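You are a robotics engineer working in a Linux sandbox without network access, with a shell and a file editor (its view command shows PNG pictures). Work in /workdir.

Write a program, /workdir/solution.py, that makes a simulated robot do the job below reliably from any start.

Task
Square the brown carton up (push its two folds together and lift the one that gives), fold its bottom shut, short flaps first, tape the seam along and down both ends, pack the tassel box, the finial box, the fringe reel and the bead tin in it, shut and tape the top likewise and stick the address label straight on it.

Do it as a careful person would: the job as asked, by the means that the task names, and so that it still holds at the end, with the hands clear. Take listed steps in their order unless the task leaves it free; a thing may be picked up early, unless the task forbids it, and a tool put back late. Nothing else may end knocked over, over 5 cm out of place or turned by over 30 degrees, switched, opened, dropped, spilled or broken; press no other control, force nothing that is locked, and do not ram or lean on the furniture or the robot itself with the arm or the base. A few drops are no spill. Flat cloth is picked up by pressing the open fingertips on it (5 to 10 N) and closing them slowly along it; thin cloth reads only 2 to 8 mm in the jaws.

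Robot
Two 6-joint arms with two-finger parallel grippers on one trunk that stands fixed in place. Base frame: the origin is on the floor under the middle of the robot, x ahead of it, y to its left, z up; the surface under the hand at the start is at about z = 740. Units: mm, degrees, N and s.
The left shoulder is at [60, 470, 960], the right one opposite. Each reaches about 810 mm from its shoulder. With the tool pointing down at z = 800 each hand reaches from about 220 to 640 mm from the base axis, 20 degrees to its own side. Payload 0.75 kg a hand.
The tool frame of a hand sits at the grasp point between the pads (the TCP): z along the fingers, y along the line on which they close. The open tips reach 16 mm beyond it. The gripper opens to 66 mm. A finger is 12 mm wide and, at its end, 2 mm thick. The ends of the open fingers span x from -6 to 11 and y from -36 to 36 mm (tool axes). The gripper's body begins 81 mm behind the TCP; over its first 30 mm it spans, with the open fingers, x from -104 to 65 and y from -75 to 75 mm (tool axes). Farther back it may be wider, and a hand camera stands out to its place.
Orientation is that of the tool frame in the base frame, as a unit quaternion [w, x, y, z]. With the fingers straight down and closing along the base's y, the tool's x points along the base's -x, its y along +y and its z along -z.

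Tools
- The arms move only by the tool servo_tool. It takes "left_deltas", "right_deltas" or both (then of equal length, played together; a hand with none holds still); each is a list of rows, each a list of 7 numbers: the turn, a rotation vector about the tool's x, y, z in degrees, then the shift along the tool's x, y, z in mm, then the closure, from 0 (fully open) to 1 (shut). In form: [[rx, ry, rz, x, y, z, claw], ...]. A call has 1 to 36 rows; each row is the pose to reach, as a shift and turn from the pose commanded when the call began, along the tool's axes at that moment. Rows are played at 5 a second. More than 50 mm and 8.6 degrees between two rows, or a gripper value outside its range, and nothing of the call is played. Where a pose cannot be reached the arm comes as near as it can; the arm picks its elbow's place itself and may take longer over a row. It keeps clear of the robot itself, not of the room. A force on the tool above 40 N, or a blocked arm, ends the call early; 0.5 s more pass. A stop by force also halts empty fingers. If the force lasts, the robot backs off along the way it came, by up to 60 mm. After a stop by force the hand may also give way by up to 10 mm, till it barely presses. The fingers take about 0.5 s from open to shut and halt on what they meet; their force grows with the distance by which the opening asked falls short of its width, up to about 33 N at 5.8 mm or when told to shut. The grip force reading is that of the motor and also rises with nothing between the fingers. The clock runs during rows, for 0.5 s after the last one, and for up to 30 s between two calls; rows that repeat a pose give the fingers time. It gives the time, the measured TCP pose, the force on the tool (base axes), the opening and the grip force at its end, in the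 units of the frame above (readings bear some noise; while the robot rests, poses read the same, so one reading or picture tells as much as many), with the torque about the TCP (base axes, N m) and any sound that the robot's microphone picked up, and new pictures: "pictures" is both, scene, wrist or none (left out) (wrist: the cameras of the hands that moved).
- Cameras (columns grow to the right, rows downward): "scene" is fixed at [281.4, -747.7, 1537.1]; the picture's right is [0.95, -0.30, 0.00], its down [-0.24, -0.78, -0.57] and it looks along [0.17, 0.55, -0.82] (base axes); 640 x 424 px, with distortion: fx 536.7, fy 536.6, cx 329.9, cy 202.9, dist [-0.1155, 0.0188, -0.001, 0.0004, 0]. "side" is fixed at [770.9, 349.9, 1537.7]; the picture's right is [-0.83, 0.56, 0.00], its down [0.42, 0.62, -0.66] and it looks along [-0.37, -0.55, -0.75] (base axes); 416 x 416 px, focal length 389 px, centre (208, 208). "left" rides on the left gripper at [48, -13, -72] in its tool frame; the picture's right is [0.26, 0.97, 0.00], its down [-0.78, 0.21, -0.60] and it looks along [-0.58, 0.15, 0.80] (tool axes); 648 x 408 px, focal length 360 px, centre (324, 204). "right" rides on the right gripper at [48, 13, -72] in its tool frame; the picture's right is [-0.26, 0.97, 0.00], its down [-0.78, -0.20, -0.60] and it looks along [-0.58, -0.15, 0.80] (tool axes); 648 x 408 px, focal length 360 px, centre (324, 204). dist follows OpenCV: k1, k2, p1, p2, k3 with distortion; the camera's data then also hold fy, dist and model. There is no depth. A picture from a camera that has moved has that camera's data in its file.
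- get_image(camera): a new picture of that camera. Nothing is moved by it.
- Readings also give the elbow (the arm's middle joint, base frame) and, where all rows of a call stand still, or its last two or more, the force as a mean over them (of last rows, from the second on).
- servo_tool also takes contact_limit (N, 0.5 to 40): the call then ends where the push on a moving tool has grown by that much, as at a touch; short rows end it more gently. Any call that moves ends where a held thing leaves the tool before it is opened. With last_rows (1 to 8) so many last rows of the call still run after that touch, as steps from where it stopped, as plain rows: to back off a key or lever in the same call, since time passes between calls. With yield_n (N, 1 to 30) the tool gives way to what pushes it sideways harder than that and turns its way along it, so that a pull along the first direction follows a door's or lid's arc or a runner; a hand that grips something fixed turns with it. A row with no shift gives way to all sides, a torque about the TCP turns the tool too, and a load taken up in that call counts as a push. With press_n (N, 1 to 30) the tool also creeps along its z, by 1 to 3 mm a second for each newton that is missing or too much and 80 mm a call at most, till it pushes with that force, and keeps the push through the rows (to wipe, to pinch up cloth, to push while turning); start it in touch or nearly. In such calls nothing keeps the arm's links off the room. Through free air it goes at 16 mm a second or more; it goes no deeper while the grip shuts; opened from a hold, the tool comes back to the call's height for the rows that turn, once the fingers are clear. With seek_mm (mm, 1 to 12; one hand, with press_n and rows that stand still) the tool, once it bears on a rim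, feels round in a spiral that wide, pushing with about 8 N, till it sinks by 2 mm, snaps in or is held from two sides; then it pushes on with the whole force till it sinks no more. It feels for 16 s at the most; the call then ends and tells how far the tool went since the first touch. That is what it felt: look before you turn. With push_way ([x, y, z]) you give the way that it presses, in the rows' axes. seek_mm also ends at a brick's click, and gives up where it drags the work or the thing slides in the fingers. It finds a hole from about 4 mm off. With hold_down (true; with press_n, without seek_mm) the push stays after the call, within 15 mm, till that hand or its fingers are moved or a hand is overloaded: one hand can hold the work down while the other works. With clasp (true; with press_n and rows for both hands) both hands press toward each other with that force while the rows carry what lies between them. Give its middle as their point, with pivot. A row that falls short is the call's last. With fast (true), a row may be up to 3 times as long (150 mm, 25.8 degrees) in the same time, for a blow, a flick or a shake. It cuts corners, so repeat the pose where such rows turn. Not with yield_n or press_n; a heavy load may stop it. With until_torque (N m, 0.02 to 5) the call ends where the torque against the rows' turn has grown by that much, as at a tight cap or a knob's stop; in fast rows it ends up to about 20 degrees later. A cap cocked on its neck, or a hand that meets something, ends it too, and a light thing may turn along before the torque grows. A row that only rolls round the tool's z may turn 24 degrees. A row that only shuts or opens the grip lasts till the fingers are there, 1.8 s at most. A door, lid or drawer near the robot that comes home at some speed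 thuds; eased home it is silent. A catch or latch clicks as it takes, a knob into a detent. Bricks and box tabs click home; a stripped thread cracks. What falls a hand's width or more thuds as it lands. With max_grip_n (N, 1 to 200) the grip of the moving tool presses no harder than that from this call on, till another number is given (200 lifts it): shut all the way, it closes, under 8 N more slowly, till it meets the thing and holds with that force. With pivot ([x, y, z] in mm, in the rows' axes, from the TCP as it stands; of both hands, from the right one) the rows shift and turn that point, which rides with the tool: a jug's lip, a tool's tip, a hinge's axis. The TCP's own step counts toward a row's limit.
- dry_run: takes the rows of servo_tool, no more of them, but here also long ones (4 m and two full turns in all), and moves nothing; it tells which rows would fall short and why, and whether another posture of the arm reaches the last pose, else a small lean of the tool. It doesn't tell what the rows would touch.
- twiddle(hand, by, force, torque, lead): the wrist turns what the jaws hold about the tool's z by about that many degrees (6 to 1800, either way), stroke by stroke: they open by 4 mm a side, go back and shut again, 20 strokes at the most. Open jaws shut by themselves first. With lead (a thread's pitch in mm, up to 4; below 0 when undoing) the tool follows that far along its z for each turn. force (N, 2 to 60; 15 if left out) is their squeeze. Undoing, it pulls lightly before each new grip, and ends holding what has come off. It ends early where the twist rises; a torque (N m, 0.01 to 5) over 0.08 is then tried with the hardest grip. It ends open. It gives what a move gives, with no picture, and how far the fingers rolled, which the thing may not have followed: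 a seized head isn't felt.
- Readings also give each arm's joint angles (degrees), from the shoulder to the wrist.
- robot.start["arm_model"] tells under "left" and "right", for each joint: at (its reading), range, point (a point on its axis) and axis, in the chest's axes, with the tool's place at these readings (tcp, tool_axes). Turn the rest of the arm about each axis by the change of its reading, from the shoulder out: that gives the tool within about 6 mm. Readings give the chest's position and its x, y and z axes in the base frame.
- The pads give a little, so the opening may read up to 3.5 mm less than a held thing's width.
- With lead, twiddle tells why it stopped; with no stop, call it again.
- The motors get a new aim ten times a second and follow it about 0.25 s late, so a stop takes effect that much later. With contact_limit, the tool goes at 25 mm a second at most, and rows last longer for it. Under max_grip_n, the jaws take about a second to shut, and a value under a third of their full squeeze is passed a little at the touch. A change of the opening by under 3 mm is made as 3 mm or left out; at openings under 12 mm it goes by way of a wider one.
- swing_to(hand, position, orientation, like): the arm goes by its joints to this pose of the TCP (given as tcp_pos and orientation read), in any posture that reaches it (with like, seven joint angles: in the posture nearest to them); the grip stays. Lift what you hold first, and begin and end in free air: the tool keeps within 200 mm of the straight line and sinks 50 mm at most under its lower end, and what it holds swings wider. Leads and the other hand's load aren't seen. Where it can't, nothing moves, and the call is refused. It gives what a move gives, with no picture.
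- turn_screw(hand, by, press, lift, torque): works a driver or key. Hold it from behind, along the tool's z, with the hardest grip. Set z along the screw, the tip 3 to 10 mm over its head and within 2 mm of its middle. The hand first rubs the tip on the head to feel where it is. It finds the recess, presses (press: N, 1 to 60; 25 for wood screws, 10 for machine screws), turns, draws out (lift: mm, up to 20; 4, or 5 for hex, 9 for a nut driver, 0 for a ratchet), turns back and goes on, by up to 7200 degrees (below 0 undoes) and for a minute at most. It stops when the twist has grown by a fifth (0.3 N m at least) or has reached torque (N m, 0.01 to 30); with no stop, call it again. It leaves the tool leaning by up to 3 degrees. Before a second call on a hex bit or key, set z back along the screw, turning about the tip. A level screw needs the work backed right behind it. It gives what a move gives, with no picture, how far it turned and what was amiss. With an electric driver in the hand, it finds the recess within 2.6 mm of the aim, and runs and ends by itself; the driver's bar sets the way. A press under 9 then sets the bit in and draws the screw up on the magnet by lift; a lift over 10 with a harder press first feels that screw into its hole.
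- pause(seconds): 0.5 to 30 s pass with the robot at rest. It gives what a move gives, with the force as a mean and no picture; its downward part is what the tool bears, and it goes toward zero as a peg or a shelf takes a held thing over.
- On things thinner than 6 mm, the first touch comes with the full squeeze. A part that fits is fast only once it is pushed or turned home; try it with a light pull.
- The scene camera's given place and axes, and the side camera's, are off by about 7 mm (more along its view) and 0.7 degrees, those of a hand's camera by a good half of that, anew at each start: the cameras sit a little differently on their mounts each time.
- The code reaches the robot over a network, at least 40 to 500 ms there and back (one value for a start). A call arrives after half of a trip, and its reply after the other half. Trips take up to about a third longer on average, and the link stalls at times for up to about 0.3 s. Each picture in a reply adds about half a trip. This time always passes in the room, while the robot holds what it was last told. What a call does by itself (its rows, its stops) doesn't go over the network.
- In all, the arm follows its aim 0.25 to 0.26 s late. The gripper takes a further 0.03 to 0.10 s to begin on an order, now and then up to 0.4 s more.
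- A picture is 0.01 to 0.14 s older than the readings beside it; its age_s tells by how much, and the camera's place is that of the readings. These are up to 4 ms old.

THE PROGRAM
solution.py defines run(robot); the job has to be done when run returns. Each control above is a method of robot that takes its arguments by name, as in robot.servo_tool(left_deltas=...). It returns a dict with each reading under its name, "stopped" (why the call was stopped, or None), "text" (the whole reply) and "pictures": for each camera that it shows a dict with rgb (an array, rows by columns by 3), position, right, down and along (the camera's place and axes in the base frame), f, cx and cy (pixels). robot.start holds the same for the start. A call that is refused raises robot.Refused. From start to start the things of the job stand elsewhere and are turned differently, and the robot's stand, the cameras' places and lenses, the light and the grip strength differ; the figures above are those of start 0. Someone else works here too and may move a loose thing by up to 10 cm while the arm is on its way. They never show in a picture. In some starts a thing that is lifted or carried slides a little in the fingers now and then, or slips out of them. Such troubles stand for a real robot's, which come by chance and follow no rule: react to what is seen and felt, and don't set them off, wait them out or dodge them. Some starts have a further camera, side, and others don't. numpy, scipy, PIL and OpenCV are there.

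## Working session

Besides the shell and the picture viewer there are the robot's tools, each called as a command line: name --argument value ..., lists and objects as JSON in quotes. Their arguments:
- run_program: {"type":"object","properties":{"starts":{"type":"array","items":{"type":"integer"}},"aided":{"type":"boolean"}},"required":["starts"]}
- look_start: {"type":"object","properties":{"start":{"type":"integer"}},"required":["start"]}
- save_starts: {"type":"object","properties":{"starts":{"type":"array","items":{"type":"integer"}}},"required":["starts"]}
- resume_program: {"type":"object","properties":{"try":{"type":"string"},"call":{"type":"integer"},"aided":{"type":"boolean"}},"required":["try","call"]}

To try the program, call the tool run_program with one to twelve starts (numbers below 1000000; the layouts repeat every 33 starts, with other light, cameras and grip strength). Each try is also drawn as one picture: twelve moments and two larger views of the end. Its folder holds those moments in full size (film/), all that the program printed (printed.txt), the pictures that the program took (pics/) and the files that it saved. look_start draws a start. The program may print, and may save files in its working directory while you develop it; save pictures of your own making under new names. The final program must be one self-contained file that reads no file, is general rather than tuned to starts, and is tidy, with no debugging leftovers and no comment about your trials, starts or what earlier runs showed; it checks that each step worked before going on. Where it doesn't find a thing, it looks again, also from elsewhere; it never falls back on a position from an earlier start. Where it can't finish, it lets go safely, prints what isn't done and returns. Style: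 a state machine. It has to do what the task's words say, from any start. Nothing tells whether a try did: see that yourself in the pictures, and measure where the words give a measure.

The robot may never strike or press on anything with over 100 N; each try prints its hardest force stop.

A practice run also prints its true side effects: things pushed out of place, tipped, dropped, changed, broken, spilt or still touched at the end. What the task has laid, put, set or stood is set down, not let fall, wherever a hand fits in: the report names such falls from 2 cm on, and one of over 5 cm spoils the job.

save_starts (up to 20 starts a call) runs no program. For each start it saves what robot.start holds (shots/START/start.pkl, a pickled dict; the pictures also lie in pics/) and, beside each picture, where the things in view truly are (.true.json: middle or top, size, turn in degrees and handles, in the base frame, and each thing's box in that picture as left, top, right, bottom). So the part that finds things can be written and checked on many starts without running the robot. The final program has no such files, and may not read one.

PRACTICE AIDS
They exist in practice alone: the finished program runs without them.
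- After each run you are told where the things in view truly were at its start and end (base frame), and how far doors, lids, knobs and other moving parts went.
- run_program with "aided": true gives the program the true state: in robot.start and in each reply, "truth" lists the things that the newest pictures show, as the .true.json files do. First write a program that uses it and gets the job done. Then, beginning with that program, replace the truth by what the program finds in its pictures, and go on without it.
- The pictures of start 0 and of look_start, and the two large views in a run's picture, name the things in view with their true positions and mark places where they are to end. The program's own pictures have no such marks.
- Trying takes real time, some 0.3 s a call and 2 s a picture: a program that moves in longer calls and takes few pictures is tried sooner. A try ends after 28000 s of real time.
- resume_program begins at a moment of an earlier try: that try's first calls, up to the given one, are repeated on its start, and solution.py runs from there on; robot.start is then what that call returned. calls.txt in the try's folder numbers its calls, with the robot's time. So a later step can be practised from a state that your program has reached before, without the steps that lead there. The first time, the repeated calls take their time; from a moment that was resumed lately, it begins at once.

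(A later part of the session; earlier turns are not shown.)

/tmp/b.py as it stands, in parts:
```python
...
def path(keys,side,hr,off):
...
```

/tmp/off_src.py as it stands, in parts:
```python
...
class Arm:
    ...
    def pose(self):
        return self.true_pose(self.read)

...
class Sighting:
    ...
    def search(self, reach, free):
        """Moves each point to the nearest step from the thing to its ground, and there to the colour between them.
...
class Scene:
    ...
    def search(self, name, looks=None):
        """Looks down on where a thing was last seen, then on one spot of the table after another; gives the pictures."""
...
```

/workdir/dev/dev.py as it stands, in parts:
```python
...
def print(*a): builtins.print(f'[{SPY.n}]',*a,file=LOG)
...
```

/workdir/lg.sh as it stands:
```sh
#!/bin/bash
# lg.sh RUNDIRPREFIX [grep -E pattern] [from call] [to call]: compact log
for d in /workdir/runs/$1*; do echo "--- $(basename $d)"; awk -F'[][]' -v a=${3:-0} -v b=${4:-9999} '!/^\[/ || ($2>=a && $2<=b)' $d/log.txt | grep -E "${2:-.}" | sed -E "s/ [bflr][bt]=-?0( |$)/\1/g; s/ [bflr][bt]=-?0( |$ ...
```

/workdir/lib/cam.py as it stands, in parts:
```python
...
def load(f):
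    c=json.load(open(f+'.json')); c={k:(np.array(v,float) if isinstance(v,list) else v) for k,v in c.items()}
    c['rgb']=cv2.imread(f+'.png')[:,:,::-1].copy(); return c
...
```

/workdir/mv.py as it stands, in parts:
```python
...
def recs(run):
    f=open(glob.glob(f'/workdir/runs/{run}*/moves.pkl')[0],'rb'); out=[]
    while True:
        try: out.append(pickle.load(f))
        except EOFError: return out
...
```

```bash
cd /workdir && cat src/40_carton.py
```

```text
# ---------------------------------------------------------------- handling the carton
# The seam's frame: origin amid the upper opening at the long flaps' hinges, x along the seam, z up.

CLASP = 12.0  # N
CREASE = 9.0  # N at the fingertips that fold a long flap
HOLDING, ASTRIDE = 23.0, 42.0  # N and mm between the fingers that hold both long flaps down
SPRUNG = 50.0  # degrees at which a long flap comes to rest once it has been folded
BOTTOM_SEAM = Pose(-LONG_HINGE * UP, rot_x(180))  # in the carton's frame
CRADLE = 22.0  # degrees from the carton's length at which a hand meets a corner


def seam_of(stance):
    return Pose(stance[:3] + LONG_HINGE * UP, rot_z(stance[3]))


def raised(way, by):
    return Way(way.pose.shifted(by * UP), gap=way.gap)


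def drag_carton(robot, start, stops):
    """Presses on the middle of the flat carton and draws it over the table, from its place by these others."""
    def way(place, height, push=0.0):
        middle = ((LENGTH - FLAT_LENGTH) / 2, 0, height)
        return Way(on_table(*place) @ tip_at(middle, aim(30 - start[2], 0)), OPENING, -push * UP)

    arm = robot.right
    robot.travel(right=[way(start, 60), way(start, 10), way(stops[-1], 10)])
    robot.go(arm, way(start, 11), way(start, 9, 9), *(way(stop, 9, 9) for stop in stops), way(stops[-1], 14), speed=60, spin=15)
    robot.go(arm, way(stops[-1], 70))


def stop_way(place, out=0.0, height=0.0, down=0.0, push=0.0):
    """The left hand as a stop at the lying carton's left fold."""
    return Way(tip_at(place((LENGTH / 2 + 2 + out, 0, 3 + height)), aim(-85, 38, -90)), 0, -down * UP - push * place.R[:, 0])


def fold_point(angle, inset, up):
    """A point by the lying carton's right fold, with the wall at an angle."""
    c, s = cos_sin(angle)
    return vec(inset - LENGTH / 2 - WIDTH * c, 0, WIDTH * s + up - 2)


def start_folds(robot, place, wall, force):
    """Pushes the folds together and lifts the right one, till the creases have given.

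    Only a push that goes through the creases opens them, so the left fingertip
    stands on the table and the right fingers are rocked as they push.
    """
    def fold(angle, inset=0.0, lean=0.0, push=0.0, up=0.0):
        return Way(place @ tip_at(fold_point(angle, inset - 4, up), aim(0, lean, 90)), 0, push * place.R[:, 0])

    right = robot.right
    rising = [fold(angle, np.interp(angle, (20, 80), (0, 12)), -5, np.interp(angle, (20, 30, 50), (force, 13, 5)), -4)
              for angle in range(22, 83, 5)]
    robot.travel(left=[stop_way(place, 20, 60), stop_way(place)], right=[fold(wall, -20, 5, up=60), fold(wall), *rising])
    robot.move({"left": stop_way(place, 11, 16), "right": fold(wall, -20, 5, up=16), "speed": 90},
               {"left": stop_way(place, 6), "right": fold(wall, -18, 5)}, {"left": stop_way(place)},
               {"left": stop_way(place, down=12), "rows": 3}, {"right": fold(wall, 4, 6)},
               {"left": stop_way(place, 0, 0, 12, 0.85 * force), "right": fold(wall, 0, 6, force), "rows": 5}, speed=40)
    robot.go(right, fold(wall + 7, 0, 6, force), fold(wall + 11, 0, -11, force), fold(wall + 14, 0, 2, force), speed=30, spin=12)
    robot.move({"right": rising[0]}, {"left": stop_way(place, 0, 0, 12, 4), "right": rising[1]},
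               *({"right": way} for way in rising[2:6]), speed=60)
    given = (right.aimed.p - right.pose.p) @ place.R[:, 0] < 15
    back = rising[6:] + rising[:4:-1] if given else rising[4::-1] + [fold(wall)]
    robot.go(right, *(Way(way.pose) for way in back), speed=100)
    robot.move({"left": stop_way(place, 8, 15), "right": Way(right.aimed.shifted(-50 * given * place.R[:, 0] - 10 * place.R[:, 0]))},
               {"left": stop_way(place, 30, 80), "right": Way(fold(wall, -20, up=150).pose)}, speed=100)


def square_carton(robot, place, wall):
    """Takes the right fold between the fingertips and lifts it well past upright, as the creases spring back."""
    def fold(angle, inset, up, lean=25.0, push=0.0):
        axes = aim(0, lean, 90)
        return Way(place @ tip_at(fold_point(angle, inset, up) + 30 * np.sign(axes[2, 1]) * axes[:, 1], axes), 60, -push * UP)

    left, right = robot.left, robot.right
    lifting = [fold(angle, 12, -4) for angle in np.linspace(wall + 4, 92, 14)]
    over = [fold(92, 8, -10, 10, 10), *(fold(angle, 8, 3, 3, 10) for angle in (100, 108, 116, 124, 131))]
    robot.travel(left=[stop_way(place, 20, 60), stop_way(place)], right=[fold(wall, -20, 60), *lifting, *over])
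    robot.move({"left": stop_way(place, 11, 16), "right": fold(wall, -20, 16), "speed": 90},
               {"left": stop_way(place, 8), "right": fold(wall, -16, -5)},
               {"left": stop_way(place, 2), "right": fold(wall, 0, -5)},
               {"left": stop_way(place, 2, 0, 6), "right": fold(wall, 10, -5)}, speed=40)
    robot.go(right, *lifting[:2], speed=40)
    robot.go(right, *lifting[2:], over[0], speed=90)
    robot.go(left, stop_way(place, 8, 8), stop_way(place, 60, 30), stop_way(place, 100, 150))
    robot.go(right, *over[1:], speed=70)
    robot.go(right, *(over[-1].pose.shifted(place.R @ step) for step in ((-5, 0, 0), (-70, 0, 50), (-110, 0, 100))), speed=80)


def carry_carton(robot, start, end, height, way, styles, force, wide=25.0):
    """Takes the carton between both hands from one stance to the other; each hand holds in the style that suits it."""
    def worth(arm, style):
        track = arm.best_track([way(arm, carton, 0, *style) for carton in (first, *between[::2], last)])
        free = min(robot.clearance(arm, q, leave_out=("carton",)) for q in track)
        measures = vec(arm.track_room(track), 0.7 * free, np.abs(track[:, 4]).min() - 5)
        return min(*measures, 15) + np.minimum(measures, 40).sum() / 100

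    def both(carton, push=0.0, out=0.0, **pace):
        poses = {name: way(arm, carton, out, *chosen[name]) for name, arm in robot.arms.items()}
        across = unit(poses["right"]((0, 0, TIP)) - poses["left"]((0, 0, TIP)))
        return {"left": Way(poses["left"], OPENING, push * across), "right": Way(poses["right"], OPENING, -push * across), **pace}

    first, last = pose_of(start), pose_of(end)
    count = int(np.max(np.abs(end - start) / (14, 14, np.inf, 5.5, 5.5))) + 2
    between = [pose_of(vec(x, y, height, yaw, roll)) for x, y, _, yaw, roll in np.linspace(start, end, count)]
    chosen = {name: max(styles, key=lambda style: worth(arm, style)) for name, arm in robot.arms.items()}
    carrying = [both(carton, force) for carton in between]
    robot.travel(**{name: [leg[name] for leg in (both(first, out=wide), *carrying, both(last))] for name in HANDS})
    robot.move(both(first, speed=40), both(first, force, rows=3), both(between[0], force, speed=80), *carrying[1:],
               both(last.shifted(min(height - end[2], 15) * UP), force, speed=100), both(last, force, speed=30),
               both(last, rows=3), both(last, out=25, speed=50))


def turn_carton(robot, start, end, twists, spot, wide=25.0):
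    """Clasps the carton at a spot (y, z) of its end walls, lifts it and turns it about its length.

    Only fingers that are nearly square to the wall bear on their rubber; the twists are about the carton's x.
    """
    def way(arm, carton, out, roll, twist):
        point = (-arm.side * (LENGTH / 2 + CARD + 1 + out), *spot)
        downward = (carton.R @ rot_x(twist))[2, 2]
        return carton @ tip_at(point, rot_x(twist) @ aim(90 - 90 * arm.side, 90 - 12 * downward, roll))

    carry_carton(robot, start, end, 925, way, list(product((0, 180), twists)), CLASP, wide)


def slide_carton(robot, start, end):
    """Cradles two opposite corners of the standing carton between open fingers and slides it over the table."""
    def way(arm, carton, out, pitch, roll):
        hand = Pose(carton.p + 28 * UP, rot_z(carton.yaw + 90 + 90 * arm.side))
        c, s = cos_sin(CRADLE)
        corner = vec(LENGTH / 2 + CARD, -WIDTH / 2 - CARD, 0)
        point = corner + OPENING / 2 * vec(-s, c, 0) + (out + 6 * cos_sin(pitch)[1]) * heading(-CRADLE)
        return hand @ tip_at(point, aim(180 - CRADLE, 90 - pitch, roll))

    carry_carton(robot, start, end, start[2], way, list(product((15, 24, 32, 38), (0, 180))), 3)


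def flap_way(seam, inward, angle, radius, axes, off, gap, push=0.0, along=0.0):
    """Fingertips on the outside of the flap that folds towards the azimuth `inward` of the seam's frame."""
    n = heading(inward)
    hinge = -n * LENGTH / 2 + (SHORT_HINGE - LONG_HINGE) * UP if inward % 180 == 0 else -n * WIDTH / 2
    c, s = cos_sin(angle)
    outward = s * UP - c * n
    point = hinge + radius * (s * n + c * UP) + (CARD + off) * outward + vec(along, 0, 0)
    return Way(seam @ tip_at(point, axes), gap=gap, push=-push * seam.R @ outward)


def fold_short_flaps(robot, seam, limp):
    """Bends both short flaps right down inside, so that they spring back to about level; tells whether they gave.

    A limp carton would shear away between slippery fingers, so these then start square to the flaps, on their rubber.
    """
    def both(angle, off=None, push=1.0):
        lean = np.interp(angle, (0, 57, 90, 170), (92 if limp else 35, 35, 30, 1))
        gap = np.interp(angle, (60, 120), (60 if limp else 20, 20))
        off = np.interp(angle, (0, 60, 170), (0 if limp else 3, 3, 4)) if off is None else off
        push *= np.interp(angle, (0, 25), (0, 6))
        return {"left": flap_way(seam, 180, angle, 50, aim(180, lean), off, gap, push),
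                "right": flap_way(seam, 0, angle, 50, aim(0, lean, 180), off, gap, push)}

    above = {name: raised(way, 75) for name, way in both(0, 35).items()}
    down = [both(angle) for angle in (*range(0, 166, 15), 170)]
    robot.travel(**{name: [above[name], *(leg[name] for leg in down)] for name in HANDS})
    robot.move(both(0, 20))
    robot.move(*down, {"rows": 3}, speed=50, spin=20)
    bent = all(arm.lag[2] < 12 for arm in robot.arms.values())
    robot.move(*(both(angle, push=0) for angle in range(150, 59, -15)),
               {name: raised(way, 80) for name, way in both(60).items()}, speed=90)
    return bent


def long_way(seam, name, angle, radius=62, push=0.0, off=4.0):
    """The left hand works on the far long flap, the right hand on the near one, where it makes room at last."""
    if name == "left":
        return flap_way(seam, 90, angle, radius, aim(152, 50), off, 0, push, 45)
    return flap_way(seam, -90, angle, radius, aim(-50, 55), off, 0, push, np.interp(angle, (50, 90), (45, -5)))


def hold_way(seam, height, gap, push=0.0, across=0.0):
    """The left fingertips astride the seam, on both long flaps."""
    return Way(seam @ tip_at((50, across, height + 7), aim(180, 40)), gap=gap, push=-push * UP)


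def fold_long_flaps(robot, seam, rests):
    """Each hand folds a long flap from its angle of rest, while the other one backs the carton up at the wall across.

    The angles of rest are brought up to date. Then the left hand alone holds both flaps down.
    """
    def both(name, angle, off=4.0):
        other = HANDS[name == "left"]
        push = CREASE * np.clip((angle - rests[name]) / 20, 0, 1)
        return {name: long_way(seam, name, angle, 62, push, off), other: long_way(seam, other, 0, -8, push * cos_sin(angle)[0], off)}

    def fold(name):
        robot.move(*(both(name, angle) for angle in (0, 10, 20, 35, 50, 65, 78, 90)), speed=40)
        if robot.arms[name].lag[2] > 12:
            raise Trouble("a long flap does not fold")
        rests[name] = SPRUNG

    left = robot.left
    above = {name: long_way(seam, name, 0, 125, off=25) for name in HANDS}
    work = [both(name, angle) for name in HANDS for angle in (0, 45, 90)]
    robot.travel(left=[above["left"], *(leg["left"] for leg in work), hold_way(seam, 0, ASTRIDE)],
                 right=[above["right"], *(leg["right"] for leg in work)])
    robot.move(both("left", 0, 15), speed=120)
    fold("left")
    robot.move({"left": long_way(seam, "left", 70, push=4)}, {"left": long_way(seam, "left", 45)},
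               {"left": long_way(seam, "left", 15, 50, off=12), "right": long_way(seam, "right", 0, 0, off=15)},
               both("right", 0, 15), speed=90)
    fold("right")
    robot.go(left, long_way(seam, "left", 0, 0, off=15), long_way(seam, "left", 0, 85, off=15), hold_way(seam, 75, OPENING, 0, -12), speed=110)
    robot.go(left, hold_way(seam, 45, OPENING, 0, -10), hold_way(seam, 20, 54, 5, 2), hold_way(seam, 0, ASTRIDE, 10, 9), speed=50)
    right = long_way(seam, "right", 90)
    robot.move({"left": hold_way(seam, 0, ASTRIDE, HOLDING, 9), "right": right, "rows": 4},
               {"right": Way(right.pose.shifted(seam.R @ vec(-60, 50, 100)))})
    if left.lag[2] > 12:
        raise Trouble("the long flaps do not stay down")


def hold_down(robot, seam):
    """Sets the left fingertips on the carton that is already shut."""
    robot.travel(left=[hold_way(seam, 70, ASTRIDE), hold_way(seam, 0, ASTRIDE)])
    robot.move({"left": hold_way(seam, 0, ASTRIDE)}, {"left": hold_way(seam, 0, ASTRIDE, HOLDING), "rows": 4}, speed=60)


def is_shut(shot, seam):
    """Shut flaps are evenly bright, while those that have sprung up leave a dark gap."""
    face = np.stack(np.meshgrid(np.arange(-105.0, -20, 3), np.arange(-70.0, 70), CARD), -1)[:, :, 0]
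    across = np.median(shot.colours(shot.project(seam(face))).mean(2), axis=1)
    across = np.median(sliding_window_view(across, 11), axis=1)
    return across.min() > 0.55 * np.median(across)
```

```bash
cd /workdir && cat mv.py && python3 mv.py 063_start18 95 101 && python3 mv.py 063_start1 0 1 | head -0; W=170 ./lg.sh 063_start1 '^\[[0-9]+\] (==|[a-z_]+:|Not|The|END)|after fold_short' | grep -v '^---' | head -0; ls runs | grep 063
```

```text
# mv.py RUNDIR first last [hands]: the recorded moves
import sys,pickle,glob,numpy as np
np.set_printoptions(precision=0,suppress=True,linewidth=200)
def recs(run):
    f=open(glob.glob(f'/workdir/runs/{run}*/moves.pkl')[0],'rb'); out=[]
    while True:
        try: out.append(pickle.load(f))
        except EOFError: return out
I=lambda v:' '.join(f'{x:.0f}' for x in v)
if __name__=='__main__':
    a,b=map(int,sys.argv[2:4]); H=sys.argv[4] if len(sys.argv)>4 else 'lr'
    for r in recs(sys.argv[1]):
        if r[0]=='move' and a<=r[1]<=b:
            print(r[1],r[2][-1][:9] if r[2] else '',*(f"| {h[0]} {I(d['tip'])} lag {I(d['lag'])} F {I(d['F'])} g{d['gap']:.1f}" for h,d in r[4].items() if h[0] in H))
96 fold_shor | l 319 69 1046 lag -2 -2 -2 F 1 -0 3 g60.1 | r 414 -233 1048 lag 1 -1 0 F 1 0 3 g59.8
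97 fold_shor | l 327 59 972 lag 2 2 -1 F -4 6 4 g60.1 | r 411 -217 975 lag 2 1 2 F 2 -0 2 g59.8
98 fold_shor | l 338 -0 924 lag 1 -19 49 F -7 8 26 g19.6 | r 401 -183 875 lag 3 -3 -0 F -4 -0 2 g20.0
99 fold_shor | l 344 -4 1032 lag -0 0 -2 F -0 -1 -6 g60.5 | r 391 -157 1032 lag 1 0 -2 F -0 0 -6 g60.1
063_start0
063_start1
063_start11
063_start18
063_start19
063_start2
063_start20
063_start21
063_start5
063_start9
```

```bash
cd /workdir && awk -F'[][]' '1' runs/063_start1/log.txt | grep -vE '^\[[0-9]+\] ==' | sed -E "s/ [bflr][bt]=-?0( |$)/\1/g; s/ [bflr][bt]=-?0( |$)/\1/g; s/ cpu[0-9.]+//; s/[]['(){},]//g; s/  */ /g" | cut -c1-150 | tail -62
```

```text
255 after tape_seam: bottom 386 -156 131 z876 t90 bb=90 bt=1 fb=90 lb=91 lw=91 rb=90
265 see carton 388.4 -157.5 132. 89.2 91.1 90. 92.3 90. off -1.8 0.2 0.9 bottom 386 -156 131 z876 t90 bb=90 fb=90 lb=91 lw=91 rb=90
265 is_shut True
265 see carton 388.4 -157.5 131.9 89.2 91.6 90. 92.2 90. off -1.8 0.2 0.8 bottom 386 -156 131 z876 t90 bb=90 fb=90 lb=91 lw=91 rb=90
265 tape_share 1.0
271 after slide_carton: bottom 383 -149 101 z876 t90 bb=90 fb=90 lb=91 lw=91 rb=90
276 see carton 388.7 -152.4 100. 88.6 89.5 90. 91.8 90. off -0.9 -0.7 -1.1 bottom 385 -150 101 z876 t90 bb=90 fb=90 lb=91 lw=91 rb=90
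282 after turn_carton: top 379 -149 101 z792 t90 bb=90 fb=90 lb=90 lw=91 rb=90
285 see carton 382.5 -150.4 100.7 90.9 0.2 1.3 0. 2.1 off -0.7 0.4 -0.4 top 379 -149 101 z792 t90 bt=1 lb=90 lw=91
285 see carton 382.6 -150.4 100.6 90.9 0.8 1.3 0. 2.1 off -0.6 0.4 -0.5 top 379 -149 101 z792 t90 bt=1 lb=90 lw=91
285 tape_share 1.0
285 see carton NOT FOUND off None top 379 -149 101 z792 t90 bt=1 lb=90 lw=91
285 VISION FAIL carton 378.6 -149.2 101. 90. 0.5 0. 0.7 0. 
285 see carton 383. -149.5 100.9 90.8 92.8 90.1 92.4 90.3 off -0.2 1.3 -0.2 top 379 -149 101 z792 t90 bt=1 lb=90 lw=91
285 tape_share 0.13793103448275862
285 see carton 382.5 -150.4 100.6 90.9 0.4 1.3 0. 2.2 off -0.7 0.4 -0.5 top 379 -149 101 z792 t90 bt=1 lb=90 lw=91
291 after slide_carton: top 354 -68 123 z792 t90 bt=1 lb=90 lw=91 rb=90
296 see carton 358.3 -70.2 122.6 90.7 -0.6 0. 3.2 1.4 off 0.1 -0.5 -0.5 top 354 -68 123 z792 t90 bt=1 lb=90 lw=91
298 see tassel box 487.6 405.1 15.8 off 0. -0.3 -0.3 
310 after stow: top 358 -68 123 z792 t90 bb=90 bt=-2 fb=90 lb=90 lw=91
313 see carton 361. -69.4 122.6 90.8 -0.1 0. 0. 0.9 off -1.1 0.3 -0.5 top 358 -68 123 z792 t90 bt=-2 lb=90 lw=91
315 see finial box 453.7 315.8 -14.6 off 0. -0.6 0.2 
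327 after stow: top 360 -67 123 z792 t90 bb=90 bt=-1 fb=90 ft=-1 lb=90 lw=91
330 see carton 364.1 -68.9 122.5 90.9 -0.2 0. 0. 1.4 off -0. -0.2 -0.6 top 360 -67 123 z792 t90 bt=-1 ft=-1 lb=90 lw=91
332 see fringe reel 558.6 337.1 -15. off 1. -0.3 -15.1 
332 VISION FAIL fringe reel 553. 339. 0.
342 after stow: top 360 -63 123 z792 t90 bb=90 bt=-1 fb=90 ft=-1 lb=90 lw=91
345 see carton 364.7 -64.4 122.8 90.8 -1.9 0. 0. 1.4 off 0.6 0.3 -0.3 top 360 -63 123 z792 t90 bt=-1 ft=-1 lb=90 lw=91
347 see bead tin 386.8 254.7 0. off 0.2 -1.7 -0.1 
357 after stow: top 360 -63 123 z792 t90 bb=90 bt=-1 fb=90 ft=-1 lb=90 lw=91
360 see carton 364.5 -64.7 123.1 91.2 -0.5 0. 0. 1.4 off 0.4 0. 0. top 360 -63 123 z792 t90 bt=-1 ft=-1 lb=90 lw=91
366 after fold_short_flaps: top 360 -62 123 z792 t90 bb=90 bt=-1 ft=-1 lb=90 lt=91 lw=91 rb=90 rt=86
366 fold_short_flaps True
369 see carton 364.1 -63.7 123.1 90.6 -1.5 90.2 0.7 90.4 off 0. -0. -0. top 360 -62 123 z792 t90 bt=-1 ft=-1 lb=90 lt=91 lw=91 rb=90 rt=86
375 after slide_carton: top 385 -156 131 z792 t90 bt=-1 ft=-1 lb=90 lt=91 lw=91 rb=90 rt=86
380 see carton 388.8 -158. 131.4 91.1 -1.3 90.3 1.5 90.4 off -0.6 -0.5 0.3 top 385 -156 131 z792 t90 bt=-1 ft=-1 lb=90 lt=91 lw=91 rb=90 rt=86
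390 after fold_long_flaps: top 401 -167 140 z792 t90 bt=90 ft=90 lb=90 lt=91 lw=91 rb=90 rt=91
392 see carton 403.2 -169.4 140.9 91.2 91.6 90. 90. 90. off -2.7 -1.1 0.8 top 401 -167 140 z792 t90 bt=90 ft=90 lt=91 lw=91 rb=90 rt=91
392 is_shut True
392 see carton 403.1 -169.4 140.9 91.1 91.5 90. 90. 90. off -2.8 -1.1 0.8 top 401 -167 140 z792 t90 bt=90 ft=90 lt=91 lw=91 rb=90 rt=91
396 see tape gun 564.7 -469. 15.3 off 3. -0.4 0.2 
399 see tape gun 564.7 -468.9 15.3 off 3.1 -0.3 0.2 
405 ! tape_seam heard: rip snap rip
406 ! tape_seam heard: rip
407 ! tape_seam heard: rip
409 ! tape_seam heard: rip rip rip
411 ! tape_seam heard: rip rip rip
413 ! tape_seam heard: rip
414 ! tape_seam heard: rip
415 ! tape_seam heard: snap rip
416 ! tape_seam heard: snap
418 after tape_seam: top 401 -167 140 z792 t90 bt=90 ft=90 lt=91 lw=91 rb=90 rt=91
427 see carton 404.6 -168.1 139.9 91.4 90.7 90.1 90.4 90.1 off -1.3 0.2 -0.2 top 401 -167 140 z792 t90 bt=90 ft=90 lt=91 lw=91 rt=91
427 is_shut True
427 see carton 404.6 -168.1 139.9 91.4 90.7 90.1 90.4 90.1 off -1.3 0.2 -0.2 top 401 -167 140 z792 t90 bt=90 ft=90 lt=91 lw=91 rt=91
427 tape_share 1.0
429 see label 535.6 190.5 11.7 off -0. -0.9 -0.4 
437 after take_label: top 401 -167 140 z792 t90 bt=90 ft=90 lt=91 lw=91 rt=91
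439 extra shot after take_label
444 LIMIT
445 LIMIT
445 STOPPED
```

```bash
cd /workdir && ls runs/063_start18 | head -30; ls runs/063_start18/film; cat > dev/a1.py <<'EOF'
import sys,re,glob,numpy as np
sys.path.insert(0,'.')
from mv import recs
for d in sorted(glob.glob('runs/06[23]_start*')):
    L=[l for l in open(d+'/log.txt')][:3000]
    R=[r for r in recs(d[5:]+'' if not d.endswith(('start1','start2')) else d[5:]+'/../'+d[5:]) if r[0]=='move' and r[2] and r[2][-1]=='fold_short_flaps'] if 0 else None
    import pickle
    f=open(d+'/moves.pkl','rb'); R=[]
    while len(R)<3000:
        try: R.append(pickle.load(f))
        except EOFError: break
    last=None;k=0
    for l in L:
        m=re.match(r'\[(\d+)\]\s+after (\w+): (\w+) (-?\d+) (-?\d+) (-?\d+) .*',l)
        if not m: continue
        n=int(m[1]); p=np.array([float(m[i]) for i in (4,5,6)]); lw=re.search(r'lw=(\d+)',l)
        if m[2]=='fold_short_flaps' and k<2:
            k+=1
            mv=[r for r in R if r[0]=='move' and n-4<=r[1]<=n and r[2] and r[2][-1]=='fold_short_flaps']
            r=min(mv,key=lambda r:r[4]['right']['tip'][2]+r[4]['left']['tip'][2])
            a=np.radians(p[2]); e=np.array([np.cos(a),np.sin(a)]); nn=np.array([-e[1],e[0]])
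            s=' '.join(f"{h[0]}: al {(v['tip'][:2]-p[:2])@e:5.0f} lat {(v['tip'][:2]-p[:2])@nn:4.0f} z {v['tip'][2]:.0f} Fz {v['F'][2]:3.0f}" for h,v in r[4].items())
            print(d[5:].ljust(11),n,m[3][:3],'d',p-last[0],'lw',last[1],'->',lw and lw[1],s,' '.join(re.findall(r'[lr][bt]=\d\d+',l)))
        last=p,lw and lw[1]
EOF
python3 dev/a1.py
```

```text
calls.txt
ck.txt
ck0.pkl
ck101.pkl
ck110.pkl
ck119.pkl
ck122.pkl
ck128.pkl
ck133.pkl
ck23.pkl
ck34.pkl
ck44.pkl
ck48.pkl
ck53.pkl
ck60.pkl
ck68.pkl
ck80.pkl
ck83.pkl
ck90.pkl
ck95.pkl
film
film.png
log.txt
moves.pkl
pics
printed.txt
solution.py
truth0.pkl
00_0s.png
01_23s.png
02_64s.png
03_80s.png
04_103s.png
05_121s.png
06_150s.png
07_179s.png
08_208s.png
09_237s.png
10_276s.png
11_307s.png
062_start0  108 bot d [-1.  0.  2.] lw 88 -> 88 l: al   102 lat   -5 z 878 Fz  -0 r: al   -99 lat    1 z 877 Fz   1 lb=89 rb=83
062_start0  315 top d [0. 0. 0.] lw 92 -> 92 l: al    96 lat    3 z 804 Fz   3 r: al   -99 lat   -6 z 803 Fz   4 lb=90 lt=80 rb=90 rt=82
062_start18 91 bot d [-1. -2.  1.] lw 88 -> 88 l: al   100 lat   -2 z 877 Fz  -0 r: al   -99 lat    3 z 877 Fz   1 lb=96 rb=97
062_start19 103 bot d [ 32. -37.  59.] lw 84 -> 58 l: al    85 lat -123 z 888 Fz  -0 r: al   -22 lat   41 z 914 Fz  26 
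062_start2  107 bot d [15.  5. 52.] lw 84 -> 26 l: al    65 lat  -69 z 888 Fz   2 r: al   -47 lat   65 z 926 Fz  -1 
062_start21 102 bot d [16. -3. 76.] lw 87 -> 51 l: al    39 lat  -98 z 884 Fz   5 r: al   -16 lat   81 z 909 Fz  28 
062_start5  117 bot d [2. 0. 2.] lw 88 -> 88 l: al    98 lat   -3 z 879 Fz  -0 r: al  -100 lat    4 z 877 Fz   2 lb=92 rb=92
063_start0  147 bot d [ 2. -1. -1.] lw 88 -> 90 l: al   104 lat    5 z 879 Fz   1 r: al   -96 lat   -1 z 878 Fz   4 lb=92 rb=87
063_start0  308 top d [ 28. -43.   2.] lw 92 -> 92 l: al   127 lat   -4 z 839 Fz   2 r: al   -21 lat   -7 z 853 Fz   2 lb=90 rb=90 rt=72
063_start1  112 bot d [-2. -2.  1.] lw 89 -> 88 l: al    98 lat   -7 z 880 Fz   0 r: al  -102 lat   -3 z 878 Fz   2 lb=99 rb=100
063_start1  366 top d [0. 1. 0.] lw 91 -> 91 l: al    95 lat   -0 z 795 Fz   2 r: al  -105 lat   -3 z 796 Fz   6 lb=90 lt=91 rb=90 rt=86
063_start11 107 bot d [  2. -14.  -1.] lw 87 -> 88 l: al   103 lat    5 z 924 Fz  26 r: al   -91 lat   -4 z 876 Fz   1 lb=54 rb=85
063_start11 116 bot d [  2. -11.  -2.] lw 88 -> 88 l: al   102 lat    6 z 924 Fz  25 r: al   -95 lat   -8 z 875 Fz   2 lb=57 rb=90
063_start18 101 bot d [  8. -13.  -3.] lw 87 -> 88 l: al   100 lat   16 z 924 Fz  26 r: al   -93 lat    2 z 875 Fz   2 lb=54 rb=91
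063_start18 110 bot d [  1. -12.  -1.] lw 88 -> 88 l: al    98 lat    6 z 925 Fz  25 r: al   -96 lat   -3 z 876 Fz   1 lb=56 rb=90
063_start19 89 bot d [-2.  0.  1.] lw 87 -> 88 l: al   106 lat   -9 z 878 Fz   0 r: al   -94 lat   -1 z 879 Fz   4 lb=92 rb=86
063_start20 103 bot d [2. 0. 1.] lw 89 -> 88 l: al   102 lat   -1 z 880 Fz   0 r: al   -98 lat    1 z 880 Fz   4 lb=98 rb=98
063_start20 380 top d [0. 1. 1.] lw 92 -> 92 l: al    97 lat    2 z 791 Fz   2 r: al   -98 lat   -0 z 797 Fz   6 lb=90 lt=90 rb=90 rt=87
063_start21 112 bot d [  8. -20.  -3.] lw 87 -> 88 l: al   107 lat   13 z 924 Fz  32 r: al   -86 lat   -5 z 877 Fz   2 lb=54 rb=90
063_start21 123 bot d [ -1. -15.  -3.] lw 88 -> 88 l: al   102 lat    2 z 924 Fz  32 r: al   -96 lat   -8 z 876 Fz   1 lb=57 rb=91
063_start5  123 bot d [ 10. -25.  -6.] lw 88 -> 88 l: al   111 lat   14 z 924 Fz  28 r: al   -82 lat   -6 z 877 Fz   1 lb=54 rb=92
063_start5  132 bot d [  1. -16.  -3.] lw 88 -> 88 l: al   102 lat    3 z 925 Fz  24 r: al   -94 lat   -8 z 876 Fz   2 lb=55 rb=92
063_start9  167 bot d [-4. -3.  1.] lw 87 -> 88 l: al    99 lat   -7 z 880 Fz   1 r: al  -101 lat    2 z 878 Fz   3 lb=92 rb=87
063_start9  327 top d [-4.  6.  1.] lw 92 -> 92 l: al    77 lat    0 z 816 Fz  13 r: al  -108 lat    4 z 797 Fz   8 lb=90 lt=75 rb=90 rt=86
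```

```bash
cd /workdir && cat > lg.sh <<'EOF'
#!/bin/bash
# lg.sh RUNDIR [grep -E pattern] [from call] [to call]: compact log
for d in /workdir/runs/$1; do echo "--- $(basename $d)"; awk -F'[][]' -v a=${3:-0} -v b=${4:-9999} '!/^\[/ || ($2>=a && $2<=b)' $d/log.txt | grep -E "${2:-.}" | sed -E "s/ [bflr][bt]=-?[012]( |$)/\1/g; s/ [bflr][bt]=-?[012]( |$)/\1/g; s/ z742 t0//; s/ z(876|792) t90//; s/ cpu[0-9.]+//; s/[]['(){},]//g; s/ \(the readings.*//; s/the commanded pose.*//; s/  */ /g; s/(off [-0-9. ]+) (lying|bottom|top) .*/\1/" | uniq | cut -c1-${W:-150}; done
EOF
sed -i 's#glob.glob(f./workdir/runs/{run}\*/moves.pkl.)\[0\]#f"/workdir/runs/{run}/moves.pkl"#' mv.py; grep -n moves.pkl mv.py; ./lg.sh 063_start2 '.' 75 | head -50; ./lg.sh 063_start19 '^[^=]*$' 100 | head -70
```

```text
5:    f=open(f"/workdir/runs/{run}/moves.pkl",'rb'); out=[]
--- 063_start2
77 after drag_carton: lying 426 -190 77 ft=0 lw=2
77 == draw_near bottom t=151
77 == make_room bottom t=151
80 see carton 428.7 -194. 76.9 2.2 off 0. -0.7 0.1
82 see tassel box 489.1 288.4 -29.7 off 1.4 -0.4 -0.5 
82 see finial box 444.3 210.6 -30.3 off 1.6 -0.1 -0.1 
84 see fringe reel 380.4 281.3 0. off 1.7 0.5 0.2 
84 see bead tin 342.1 194.7 -45. off 1.4 1. -44.8 
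84 VISION FAIL bead tin 338. 197. 0.
84 == draw_near bottom t=163
89 after drag_carton: lying 416 -186 78 ft=0 lw=2
89 == draw_near bottom t=172
89 == make_room bottom t=172
92 see carton 418.9 -190. 78. 2.2 off 0.2 -0.8 0.2
94 see tassel box 489.6 288.1 -29.4 off 1.9 -0.7 -0.2 
94 see finial box 444.8 210.5 -30.4 off 2.1 -0.3 -0.2 
96 see fringe reel 380.8 281.2 0. off 2.1 0.4 0.2 
96 see bead tin 342.5 194.6 -45. off 1.8 0.8 -44.8 
96 VISION FAIL bead tin 338. 197. 0.
96 == draw_near bottom t=184
101 after drag_carton: lying 415 -186 78 ft=0 lw=2
101 == draw_near bottom t=192
101 == make_room bottom t=192
104 see carton 418. -189.4 78.2 2.1 off 0.3 -0.2 0.4
106 see tassel box 489.3 288.8 -29.6 off 1.6 -0. -0.4 
106 see finial box 444.5 211. -30.3 off 1.8 0.2 -0.1 
108 see fringe reel 380.7 281.5 0. off 2. 0.7 0.2 
108 see bead tin 342.4 194.9 -45. off 1.7 1.1 -44.8 
108 VISION FAIL bead tin 338. 197. 0.
108 == draw_near bottom t=204
113 after drag_carton: lying 414 -186 79 ft=0 lw=2
113 == draw_near bottom t=213
113 == make_room bottom t=213
116 see carton 416.8 -190. 78.5 2.2 off 0.1 -0.8 -0.3
118 see tassel box 489.5 288.3 -29.6 off 1.8 -0.5 -0.4 
118 see finial box 444.4 210.6 -30.2 off 1.7 -0.2 -0. 
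120 see fringe reel 380.7 281.3 0. off 2. 0.5 0.2 
120 see bead tin 342.3 194.9 -45. off 1.6 1.1 -44.8 
120 VISION FAIL bead tin 338. 197. 0.
120 == draw_near bottom t=224
120 == square_up bottom t=224
128 after start_folds: lying 417 -186 79 lt=0 lw=20
128 == square_up bottom t=246
131 see carton 419.7 -188.7 79. 20.3 off 0. -0.5 0.2
140 after square_carton: lying 418 -190 79 lt=0 lw=73
140 == square_up bottom t=271
143 see carton 420.7 -192.5 79.2 72.9 off -0. 0.7 0.4
143 == stand_up bottom t=276
144 ! turn_carton stopped in row 20 left hand: the force on the tool passed its limit at 42 N the readings are from after the stop; 
--- 063_start19
115 is_shut True
115 VISION FAIL carton 387.4 -176.7 133. 90. 90.3 90.7 90.3 90.7
119 see tape gun 448.3 -524.8 4.5 off 6.3 -1.9 -0.1 
148 is_shut False
160 is_shut True
164 see tape gun 456.9 -527.5 2.9 off 7.9 -1.6 -0.8 
179 ! tape_seam heard: rip
181 ! tape_seam heard: snap
193 is_shut False
216 VISION FAIL carton 387.1 -171.5 135. 90. 90.3 90.8 90.3 90.8
218 VISION FAIL carton 387.1 -171.5 135. 90. 90.3 90.8 90.3 90.8
220 VISION FAIL carton 387.1 -171.5 135. 90. 90.3 90.8 90.3 90.8
222 is_shut True
226 see tape gun 450.3 -527.1 2.3 off 6.3 -2.2 -0.3 
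241 ! tape_seam heard: rip
243 ! tape_seam heard: snap
255 is_shut False
278 is_shut True
282 see tape gun 455.7 -527.7 3.7 off 6.8 -1.8 -0.9 
297 ! tape_seam heard: rip
299 ! tape_seam heard: snap
311 is_shut False
334 is_shut True
334 VISION FAIL carton 387.3 -172.6 133. 90. 90.3 90.8 90.3 90.8
338 see tape gun 454.4 -529.8 3.4 off 7.5 -1.9 -0.2 
352 ! tape_seam heard: rip
353 ! tape_seam heard: rip
355 ! tape_seam heard: snap
367 is_shut False
377 Not done: the job from the step tape at the cartons bottom on cannot tape the seam.
```

```bash
cd /workdir && cat src/50_tape.py && python3 mv.py 063_start19 120 140 r && python3 mv.py 063_start1 400 418 r
```

```text
# ---------------------------------------------------------------- the tape gun
# The gun's frame, as it lies on its side: x to the nose, z up.

ROLLER = vec(141.5, -50.5, 0)
ROLLER_RADIUS = 12.0
GUN_WEIGHT = 4.5
GUN_HEIGHT = 29.0  # of its frame over the table
WALL_PRESS = 6.0  # N, with which the tape takes on a wall
GUN_BALLS = np.array([(35, 10, 0, 56), (100, -25, 0, 36), (140, -50, 0, 26), (-90, -17, 0, 18), (-138, -17, 0, 18)])
HANDLE_HOLD = (-42, -17, -11)
HANDLE_WIDTH = 22.0


def gun_grip(arm, gun):
    """The hand's pose in the gun's frame and the joints for it, with the wrist bent the way that taping needs."""
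    for lean, twist in product((36, 32, 40, 28), sorted(range(-12, 13, 2), key=abs)):
        tracks = arm.postures([gun.shifted(GUN_HEIGHT * UP) @ tip_at(HANDLE_HOLD, aim(twist, lean, 180))])
        q = max((track[0] for track in tracks), key=lambda q: q[4])
        if q[4] > 15 and arm.room(q) > 2:
            return tip_at(HANDLE_HOLD, aim(0, lean, 180)), q
    raise Trouble("the tape gun is out of reach")


def hover_over_gun(robot, gun):
    arm = robot.right
    _, q = gun_grip(arm, gun)
    robot.reach({"right": Way(arm.hover(q, 200), OPENING)})
    robot.go(arm, arm.hover(q, 130), arm.hover(q, 75), speed=120)
    return arm


def take_gun(robot, gun):
    """Takes the gun from under the right hand; gives the grip."""
    arm = robot.right
    grip, q = gun_grip(arm, gun)
    robot.go(arm, *(arm.hover(q, height) for height in (60, 25, 0)), speed=100)
    robot.set_gap(arm, 0, rows=5)
    if abs(arm.gap - HANDLE_WIDTH) > 5:
        let_go(robot, arm, OPENING)
        raise Trouble("the tape gun is not in the fingers")
    in_hand = grip.inverse()
    arm.held, arm.load, arm.point = HANDLE_WIDTH, (GUN_WEIGHT, in_hand((10, 0, 0))), in_hand(ROLLER)
    arm.carried = np.column_stack([in_hand(GUN_BALLS[:, :3]), GUN_BALLS[:, 3]])
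    robot.go(arm, *(arm.hover(q, height) for height in (25, 60, 120, 250)), speed=120)
    return grip


def roller_way(seam, grip, x, z, tilt, normal=0.0, press=0.0, pull=0.0):
    """The roller's axis at x, z from the middle of the shut face, the handle `tilt` over the way it goes."""
    c, s = cos_sin(tilt)
    axes = np.array([[-c, -s, 0], [0, 0, 1], [-s, c, 0]])
    gun = Pose(vec(x, -3, z + CARD / 2) - axes @ ROLLER, axes)
    c, s = cos_sin(normal)
    return Way(seam @ gun @ grip, push=seam.R @ (press * vec(c, 0, -s) + pull * vec(s, 0, c)))


def steady_way(seam, height, push=0.0, brace=0.0):
    """The left fingertips on the far long flap, out of the gun's way."""
    return Way(seam @ tip_at((75, -62, height + 7), aim(125, 48)), gap=20, push=seam.R @ vec(brace, 0, -push))


def tape_seam(robot, seam, grip):
    """One strip: up the right end, along the seam and down the left end, where lifting the gun cuts it.

    The gun twists in the fingers unless it pushes lengthwise, so it is turned in the air at each edge.
    """
    def roller(*spec):
        return roller_way(seam, grip, *spec)

    left, right = robot.left, robot.right
    wall, leg, top = LENGTH / 2 + CARD + ROLLER_RADIUS, -50, ROLLER_RADIUS
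    robot.travel(right=[roller(-175, 90, 110), roller(-wall, leg, 132), roller(0, top, 80), roller(wall, leg, 28)])
    robot.go(right, roller(-165, 0, 125), roller(-150, leg, 132))
    holding = left.pose((0, 0, TIP))
    robot.move({"right": roller(-wall, leg, 132)}, {"right": roller(-wall, leg, 132, 0, WALL_PRESS), "rows": 4},
               {"right": roller(-wall, -34, 136, 0, WALL_PRESS)}, speed=30)
    robot.go(right, roller(-wall, 0, 144, 0, WALL_PRESS), speed=30)
    robot.go(right, roller(-126, 14, 144, 0, 2.5), roller(-116, 26, 138), speed=30)
    along = seam.R[:, 0]
    seam = seam.shifted(along * 0.6 * np.clip((left.pose((0, 0, TIP)) - holding) @ along, -12, 12))
    robot.go(right, roller(-112, 27, 84), roller(-111, 23, 84))
    robot.move({"right": roller(-111, top, 84, 90, 6), "rows": 5}, {"rows": 2},
               {"right": roller(-10, top, 80, 90, 6, 0.5)}, speed=40)
    longer = (seam.inverse() @ right.pose @ grip.inverse())(ROLLER)[2] - top - CARD / 2
    grip = grip.shifted(vec(-np.clip(longer, -6, 6), 0, 0))
    robot.go(left, hold_way(seam, 30, ASTRIDE), steady_way(seam, 30), steady_way(seam, 0), speed=100)
    robot.move({"left": steady_way(seam, 0, 22), "rows": 3}, {"right": roller(110, top, 78, 90, 7, 0.5)},
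               {"right": roller(128, 9, 78, 90, 7, 0.5)}, {"right": roller(146, 6, 78)}, speed=40)
    robot.go(right, roller(146, -4, 18))
    robot.move({"right": roller(wall, -4, 18), "rows": 2},
               {"right": roller(wall, -4, 18, 180, WALL_PRESS), "left": steady_way(seam, 0, 22, 2), "rows": 5}, {"rows": 2}, speed=30)
    robot.go(right, roller(wall, -34, 24, 180, WALL_PRESS), speed=30)
    robot.move({"right": roller(wall, leg, 28, 180, WALL_PRESS)}, {"rows": 2}, speed=30)
    robot.move({"right": roller(148, leg + 5, 32), "left": steady_way(seam, 0, 10), "rows": 3},
               {"right": roller(168, -20, 45)}, {"right": roller(165, 45, 55)}, {"right": roller(90, 110, 70)},
               {"right": roller(-20, 140, 85), "left": steady_way(seam, 80)}, speed=120)


def return_gun(robot, gun):
    arm = robot.right
    _, q = gun_grip(arm, gun)
    robot.reach({"right": Way(arm.hover(q, 250))})
    robot.go(arm, *(arm.hover(q, height) for height in (120, 60, 25)), speed=120)
    robot.go(arm, arm.hover(q, 0), speed=30)
    let_go(robot, arm, OPENING)
    robot.go(arm, *(arm.hover(q, height) for height in (25, 60, 120, 200)), speed=120)


def tape_share(shots, seam):
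    """Of the spots along the seam and down its ends that face a camera, the share where the strip shows, redder than the card."""
    def redness(shot, point, offsets):
        red, green, _ = np.median(shot.colours(shot.project(seam(vec(*point) + np.outer(offsets, (0, 1, 0))))), axis=0)
        return np.log((red + 0.01) / (green + 0.01))

    def shows(shot, point):
        strip = min(redness(shot, point, side * np.arange(3, 10)) for side in (-1, 1))
        return strip > redness(shot, point, np.r_[-58:-42, 42:58]) + 0.035

    spots = [((x, 0, CARD), UP) for x in range(-110, 111, 10)]
    spots += [((side * (LENGTH / 2 + CARD), 0, -down), vec(side, 0, 0)) for side in (-1, 1) for down in (15, 25, 35)]
    votes = [[shows(shot, point) for shot in shots if unit(seam.inverse()(shot.camera().p) - point) @ normal > 0.15]
             for point, normal in spots]
    return sum(map(any, votes)) / max(sum(map(bool, votes)), 1)
120 take_gun | r 407 -550 758 lag -1 -5 0 F -5 0 4 g66.0
121 take_gun | r 409 -550 758 lag 1 -5 0 F -4 -1 6 g21.8
122 take_gun | r 408 -546 1006 lag 0 -3 -3 F 7 -4 -2 g21.8
123 tape_seam | r 591 -349 1178 lag -0 -1 -2 F -15 -0 -12 g21.8
124 tape_seam | r 607 -366 993 lag -4 1 -1 F 2 1 -1 g21.8
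125 tape_seam | r 606 -362 998 lag -0 3 1 F -10 -2 -5 g22.0
126 tape_seam | r 615 -372 1009 lag 0 2 -0 F -12 -1 -5 g22.0
127 tape_seam | r 596 -354 1047 lag 0 -1 -4 F 16 -2 -6 g22.0
128 tape_seam | r 492 -243 1135 lag 1 0 -3 F 11 4 0 g21.8
129 tape_seam | r 412 -165 1130 lag 1 -1 3 F 4 -0 -0 g21.8
130 tape_seam | r 411 -164 1131 lag -0 0 4 F 3 0 1 g21.8
131 tape_seam | r 320 -59 1127 lag 30 -21 4 F 3 -14 -4 g24.2
132 tape_seam | r 183 70 1014 lag -4 -1 -1 F 3 -14 -4 g21.8
133 tape_seam | r 194 63 1011 lag -0 -2 -2 F -6 15 -6 g22.0
134 tape_seam | r 204 55 998 lag 2 -5 1 F -6 18 -7 g22.0
135 tape_seam | r 210 49 993 lag 3 -5 1 F -7 18 -6 g22.0
136 tape_seam | r 430 -180 1255 lag 2 -1 -3 F -8 -5 -14 g22.0
139  | r 430 -179 1255 lag 0 1 -2 F -7 -5 -12 g22.0
140 return_gu | r 407 -548 1008 lag -1 -5 1 F 7 -6 -4 g21.8
400 take_gun | r 527 -495 757 lag -2 2 -1 F -5 2 6 g66.0
401 take_gun | r 527 -495 756 lag -1 1 -2 F -8 2 3 g21.6
402 take_gun | r 529 -498 1007 lag 0 -4 -1 F 12 -4 -6 g21.6
403 tape_seam | r 621 -330 1096 lag -0 0 0 F -16 1 -10 g21.6
404 tape_seam | r 644 -344 910 lag 1 1 -0 F 2 0 -0 g21.6
405 tape_seam | r 637 -339 914 lag -2 1 -1 F -12 0 -3 g22.1
406 tape_seam | r 647 -348 926 lag -1 0 -1 F -15 1 -3 g22.1
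407 tape_seam | r 625 -332 964 lag -1 0 -3 F 20 -3 -6 g21.8
408 tape_seam | r 509 -237 1050 lag -1 -0 -4 F 12 2 -4 g21.6
409 tape_seam | r 422 -165 1043 lag 0 0 -1 F 10 4 0 g21.6
410 tape_seam | r 422 -165 1043 lag 1 1 -1 F 8 3 1 g21.6
411 tape_seam | r 294 -62 1032 lag -1 -0 -5 F -1 -10 -5 g21.6
412 tape_seam | r 173 36 931 lag 0 -1 2 F 2 -11 -1 g21.6
413 tape_seam | r 178 30 929 lag -0 0 1 F -5 6 -8 g21.6
414 tape_seam | r 187 24 914 lag 1 -0 1 F -7 14 -10 g21.8
415 tape_seam | r 193 19 908 lag 1 -2 1 F -6 14 -9 g21.8
416 tape_seam | r 443 -183 1166 lag 3 -2 -4 F -10 -3 -11 g21.8
```

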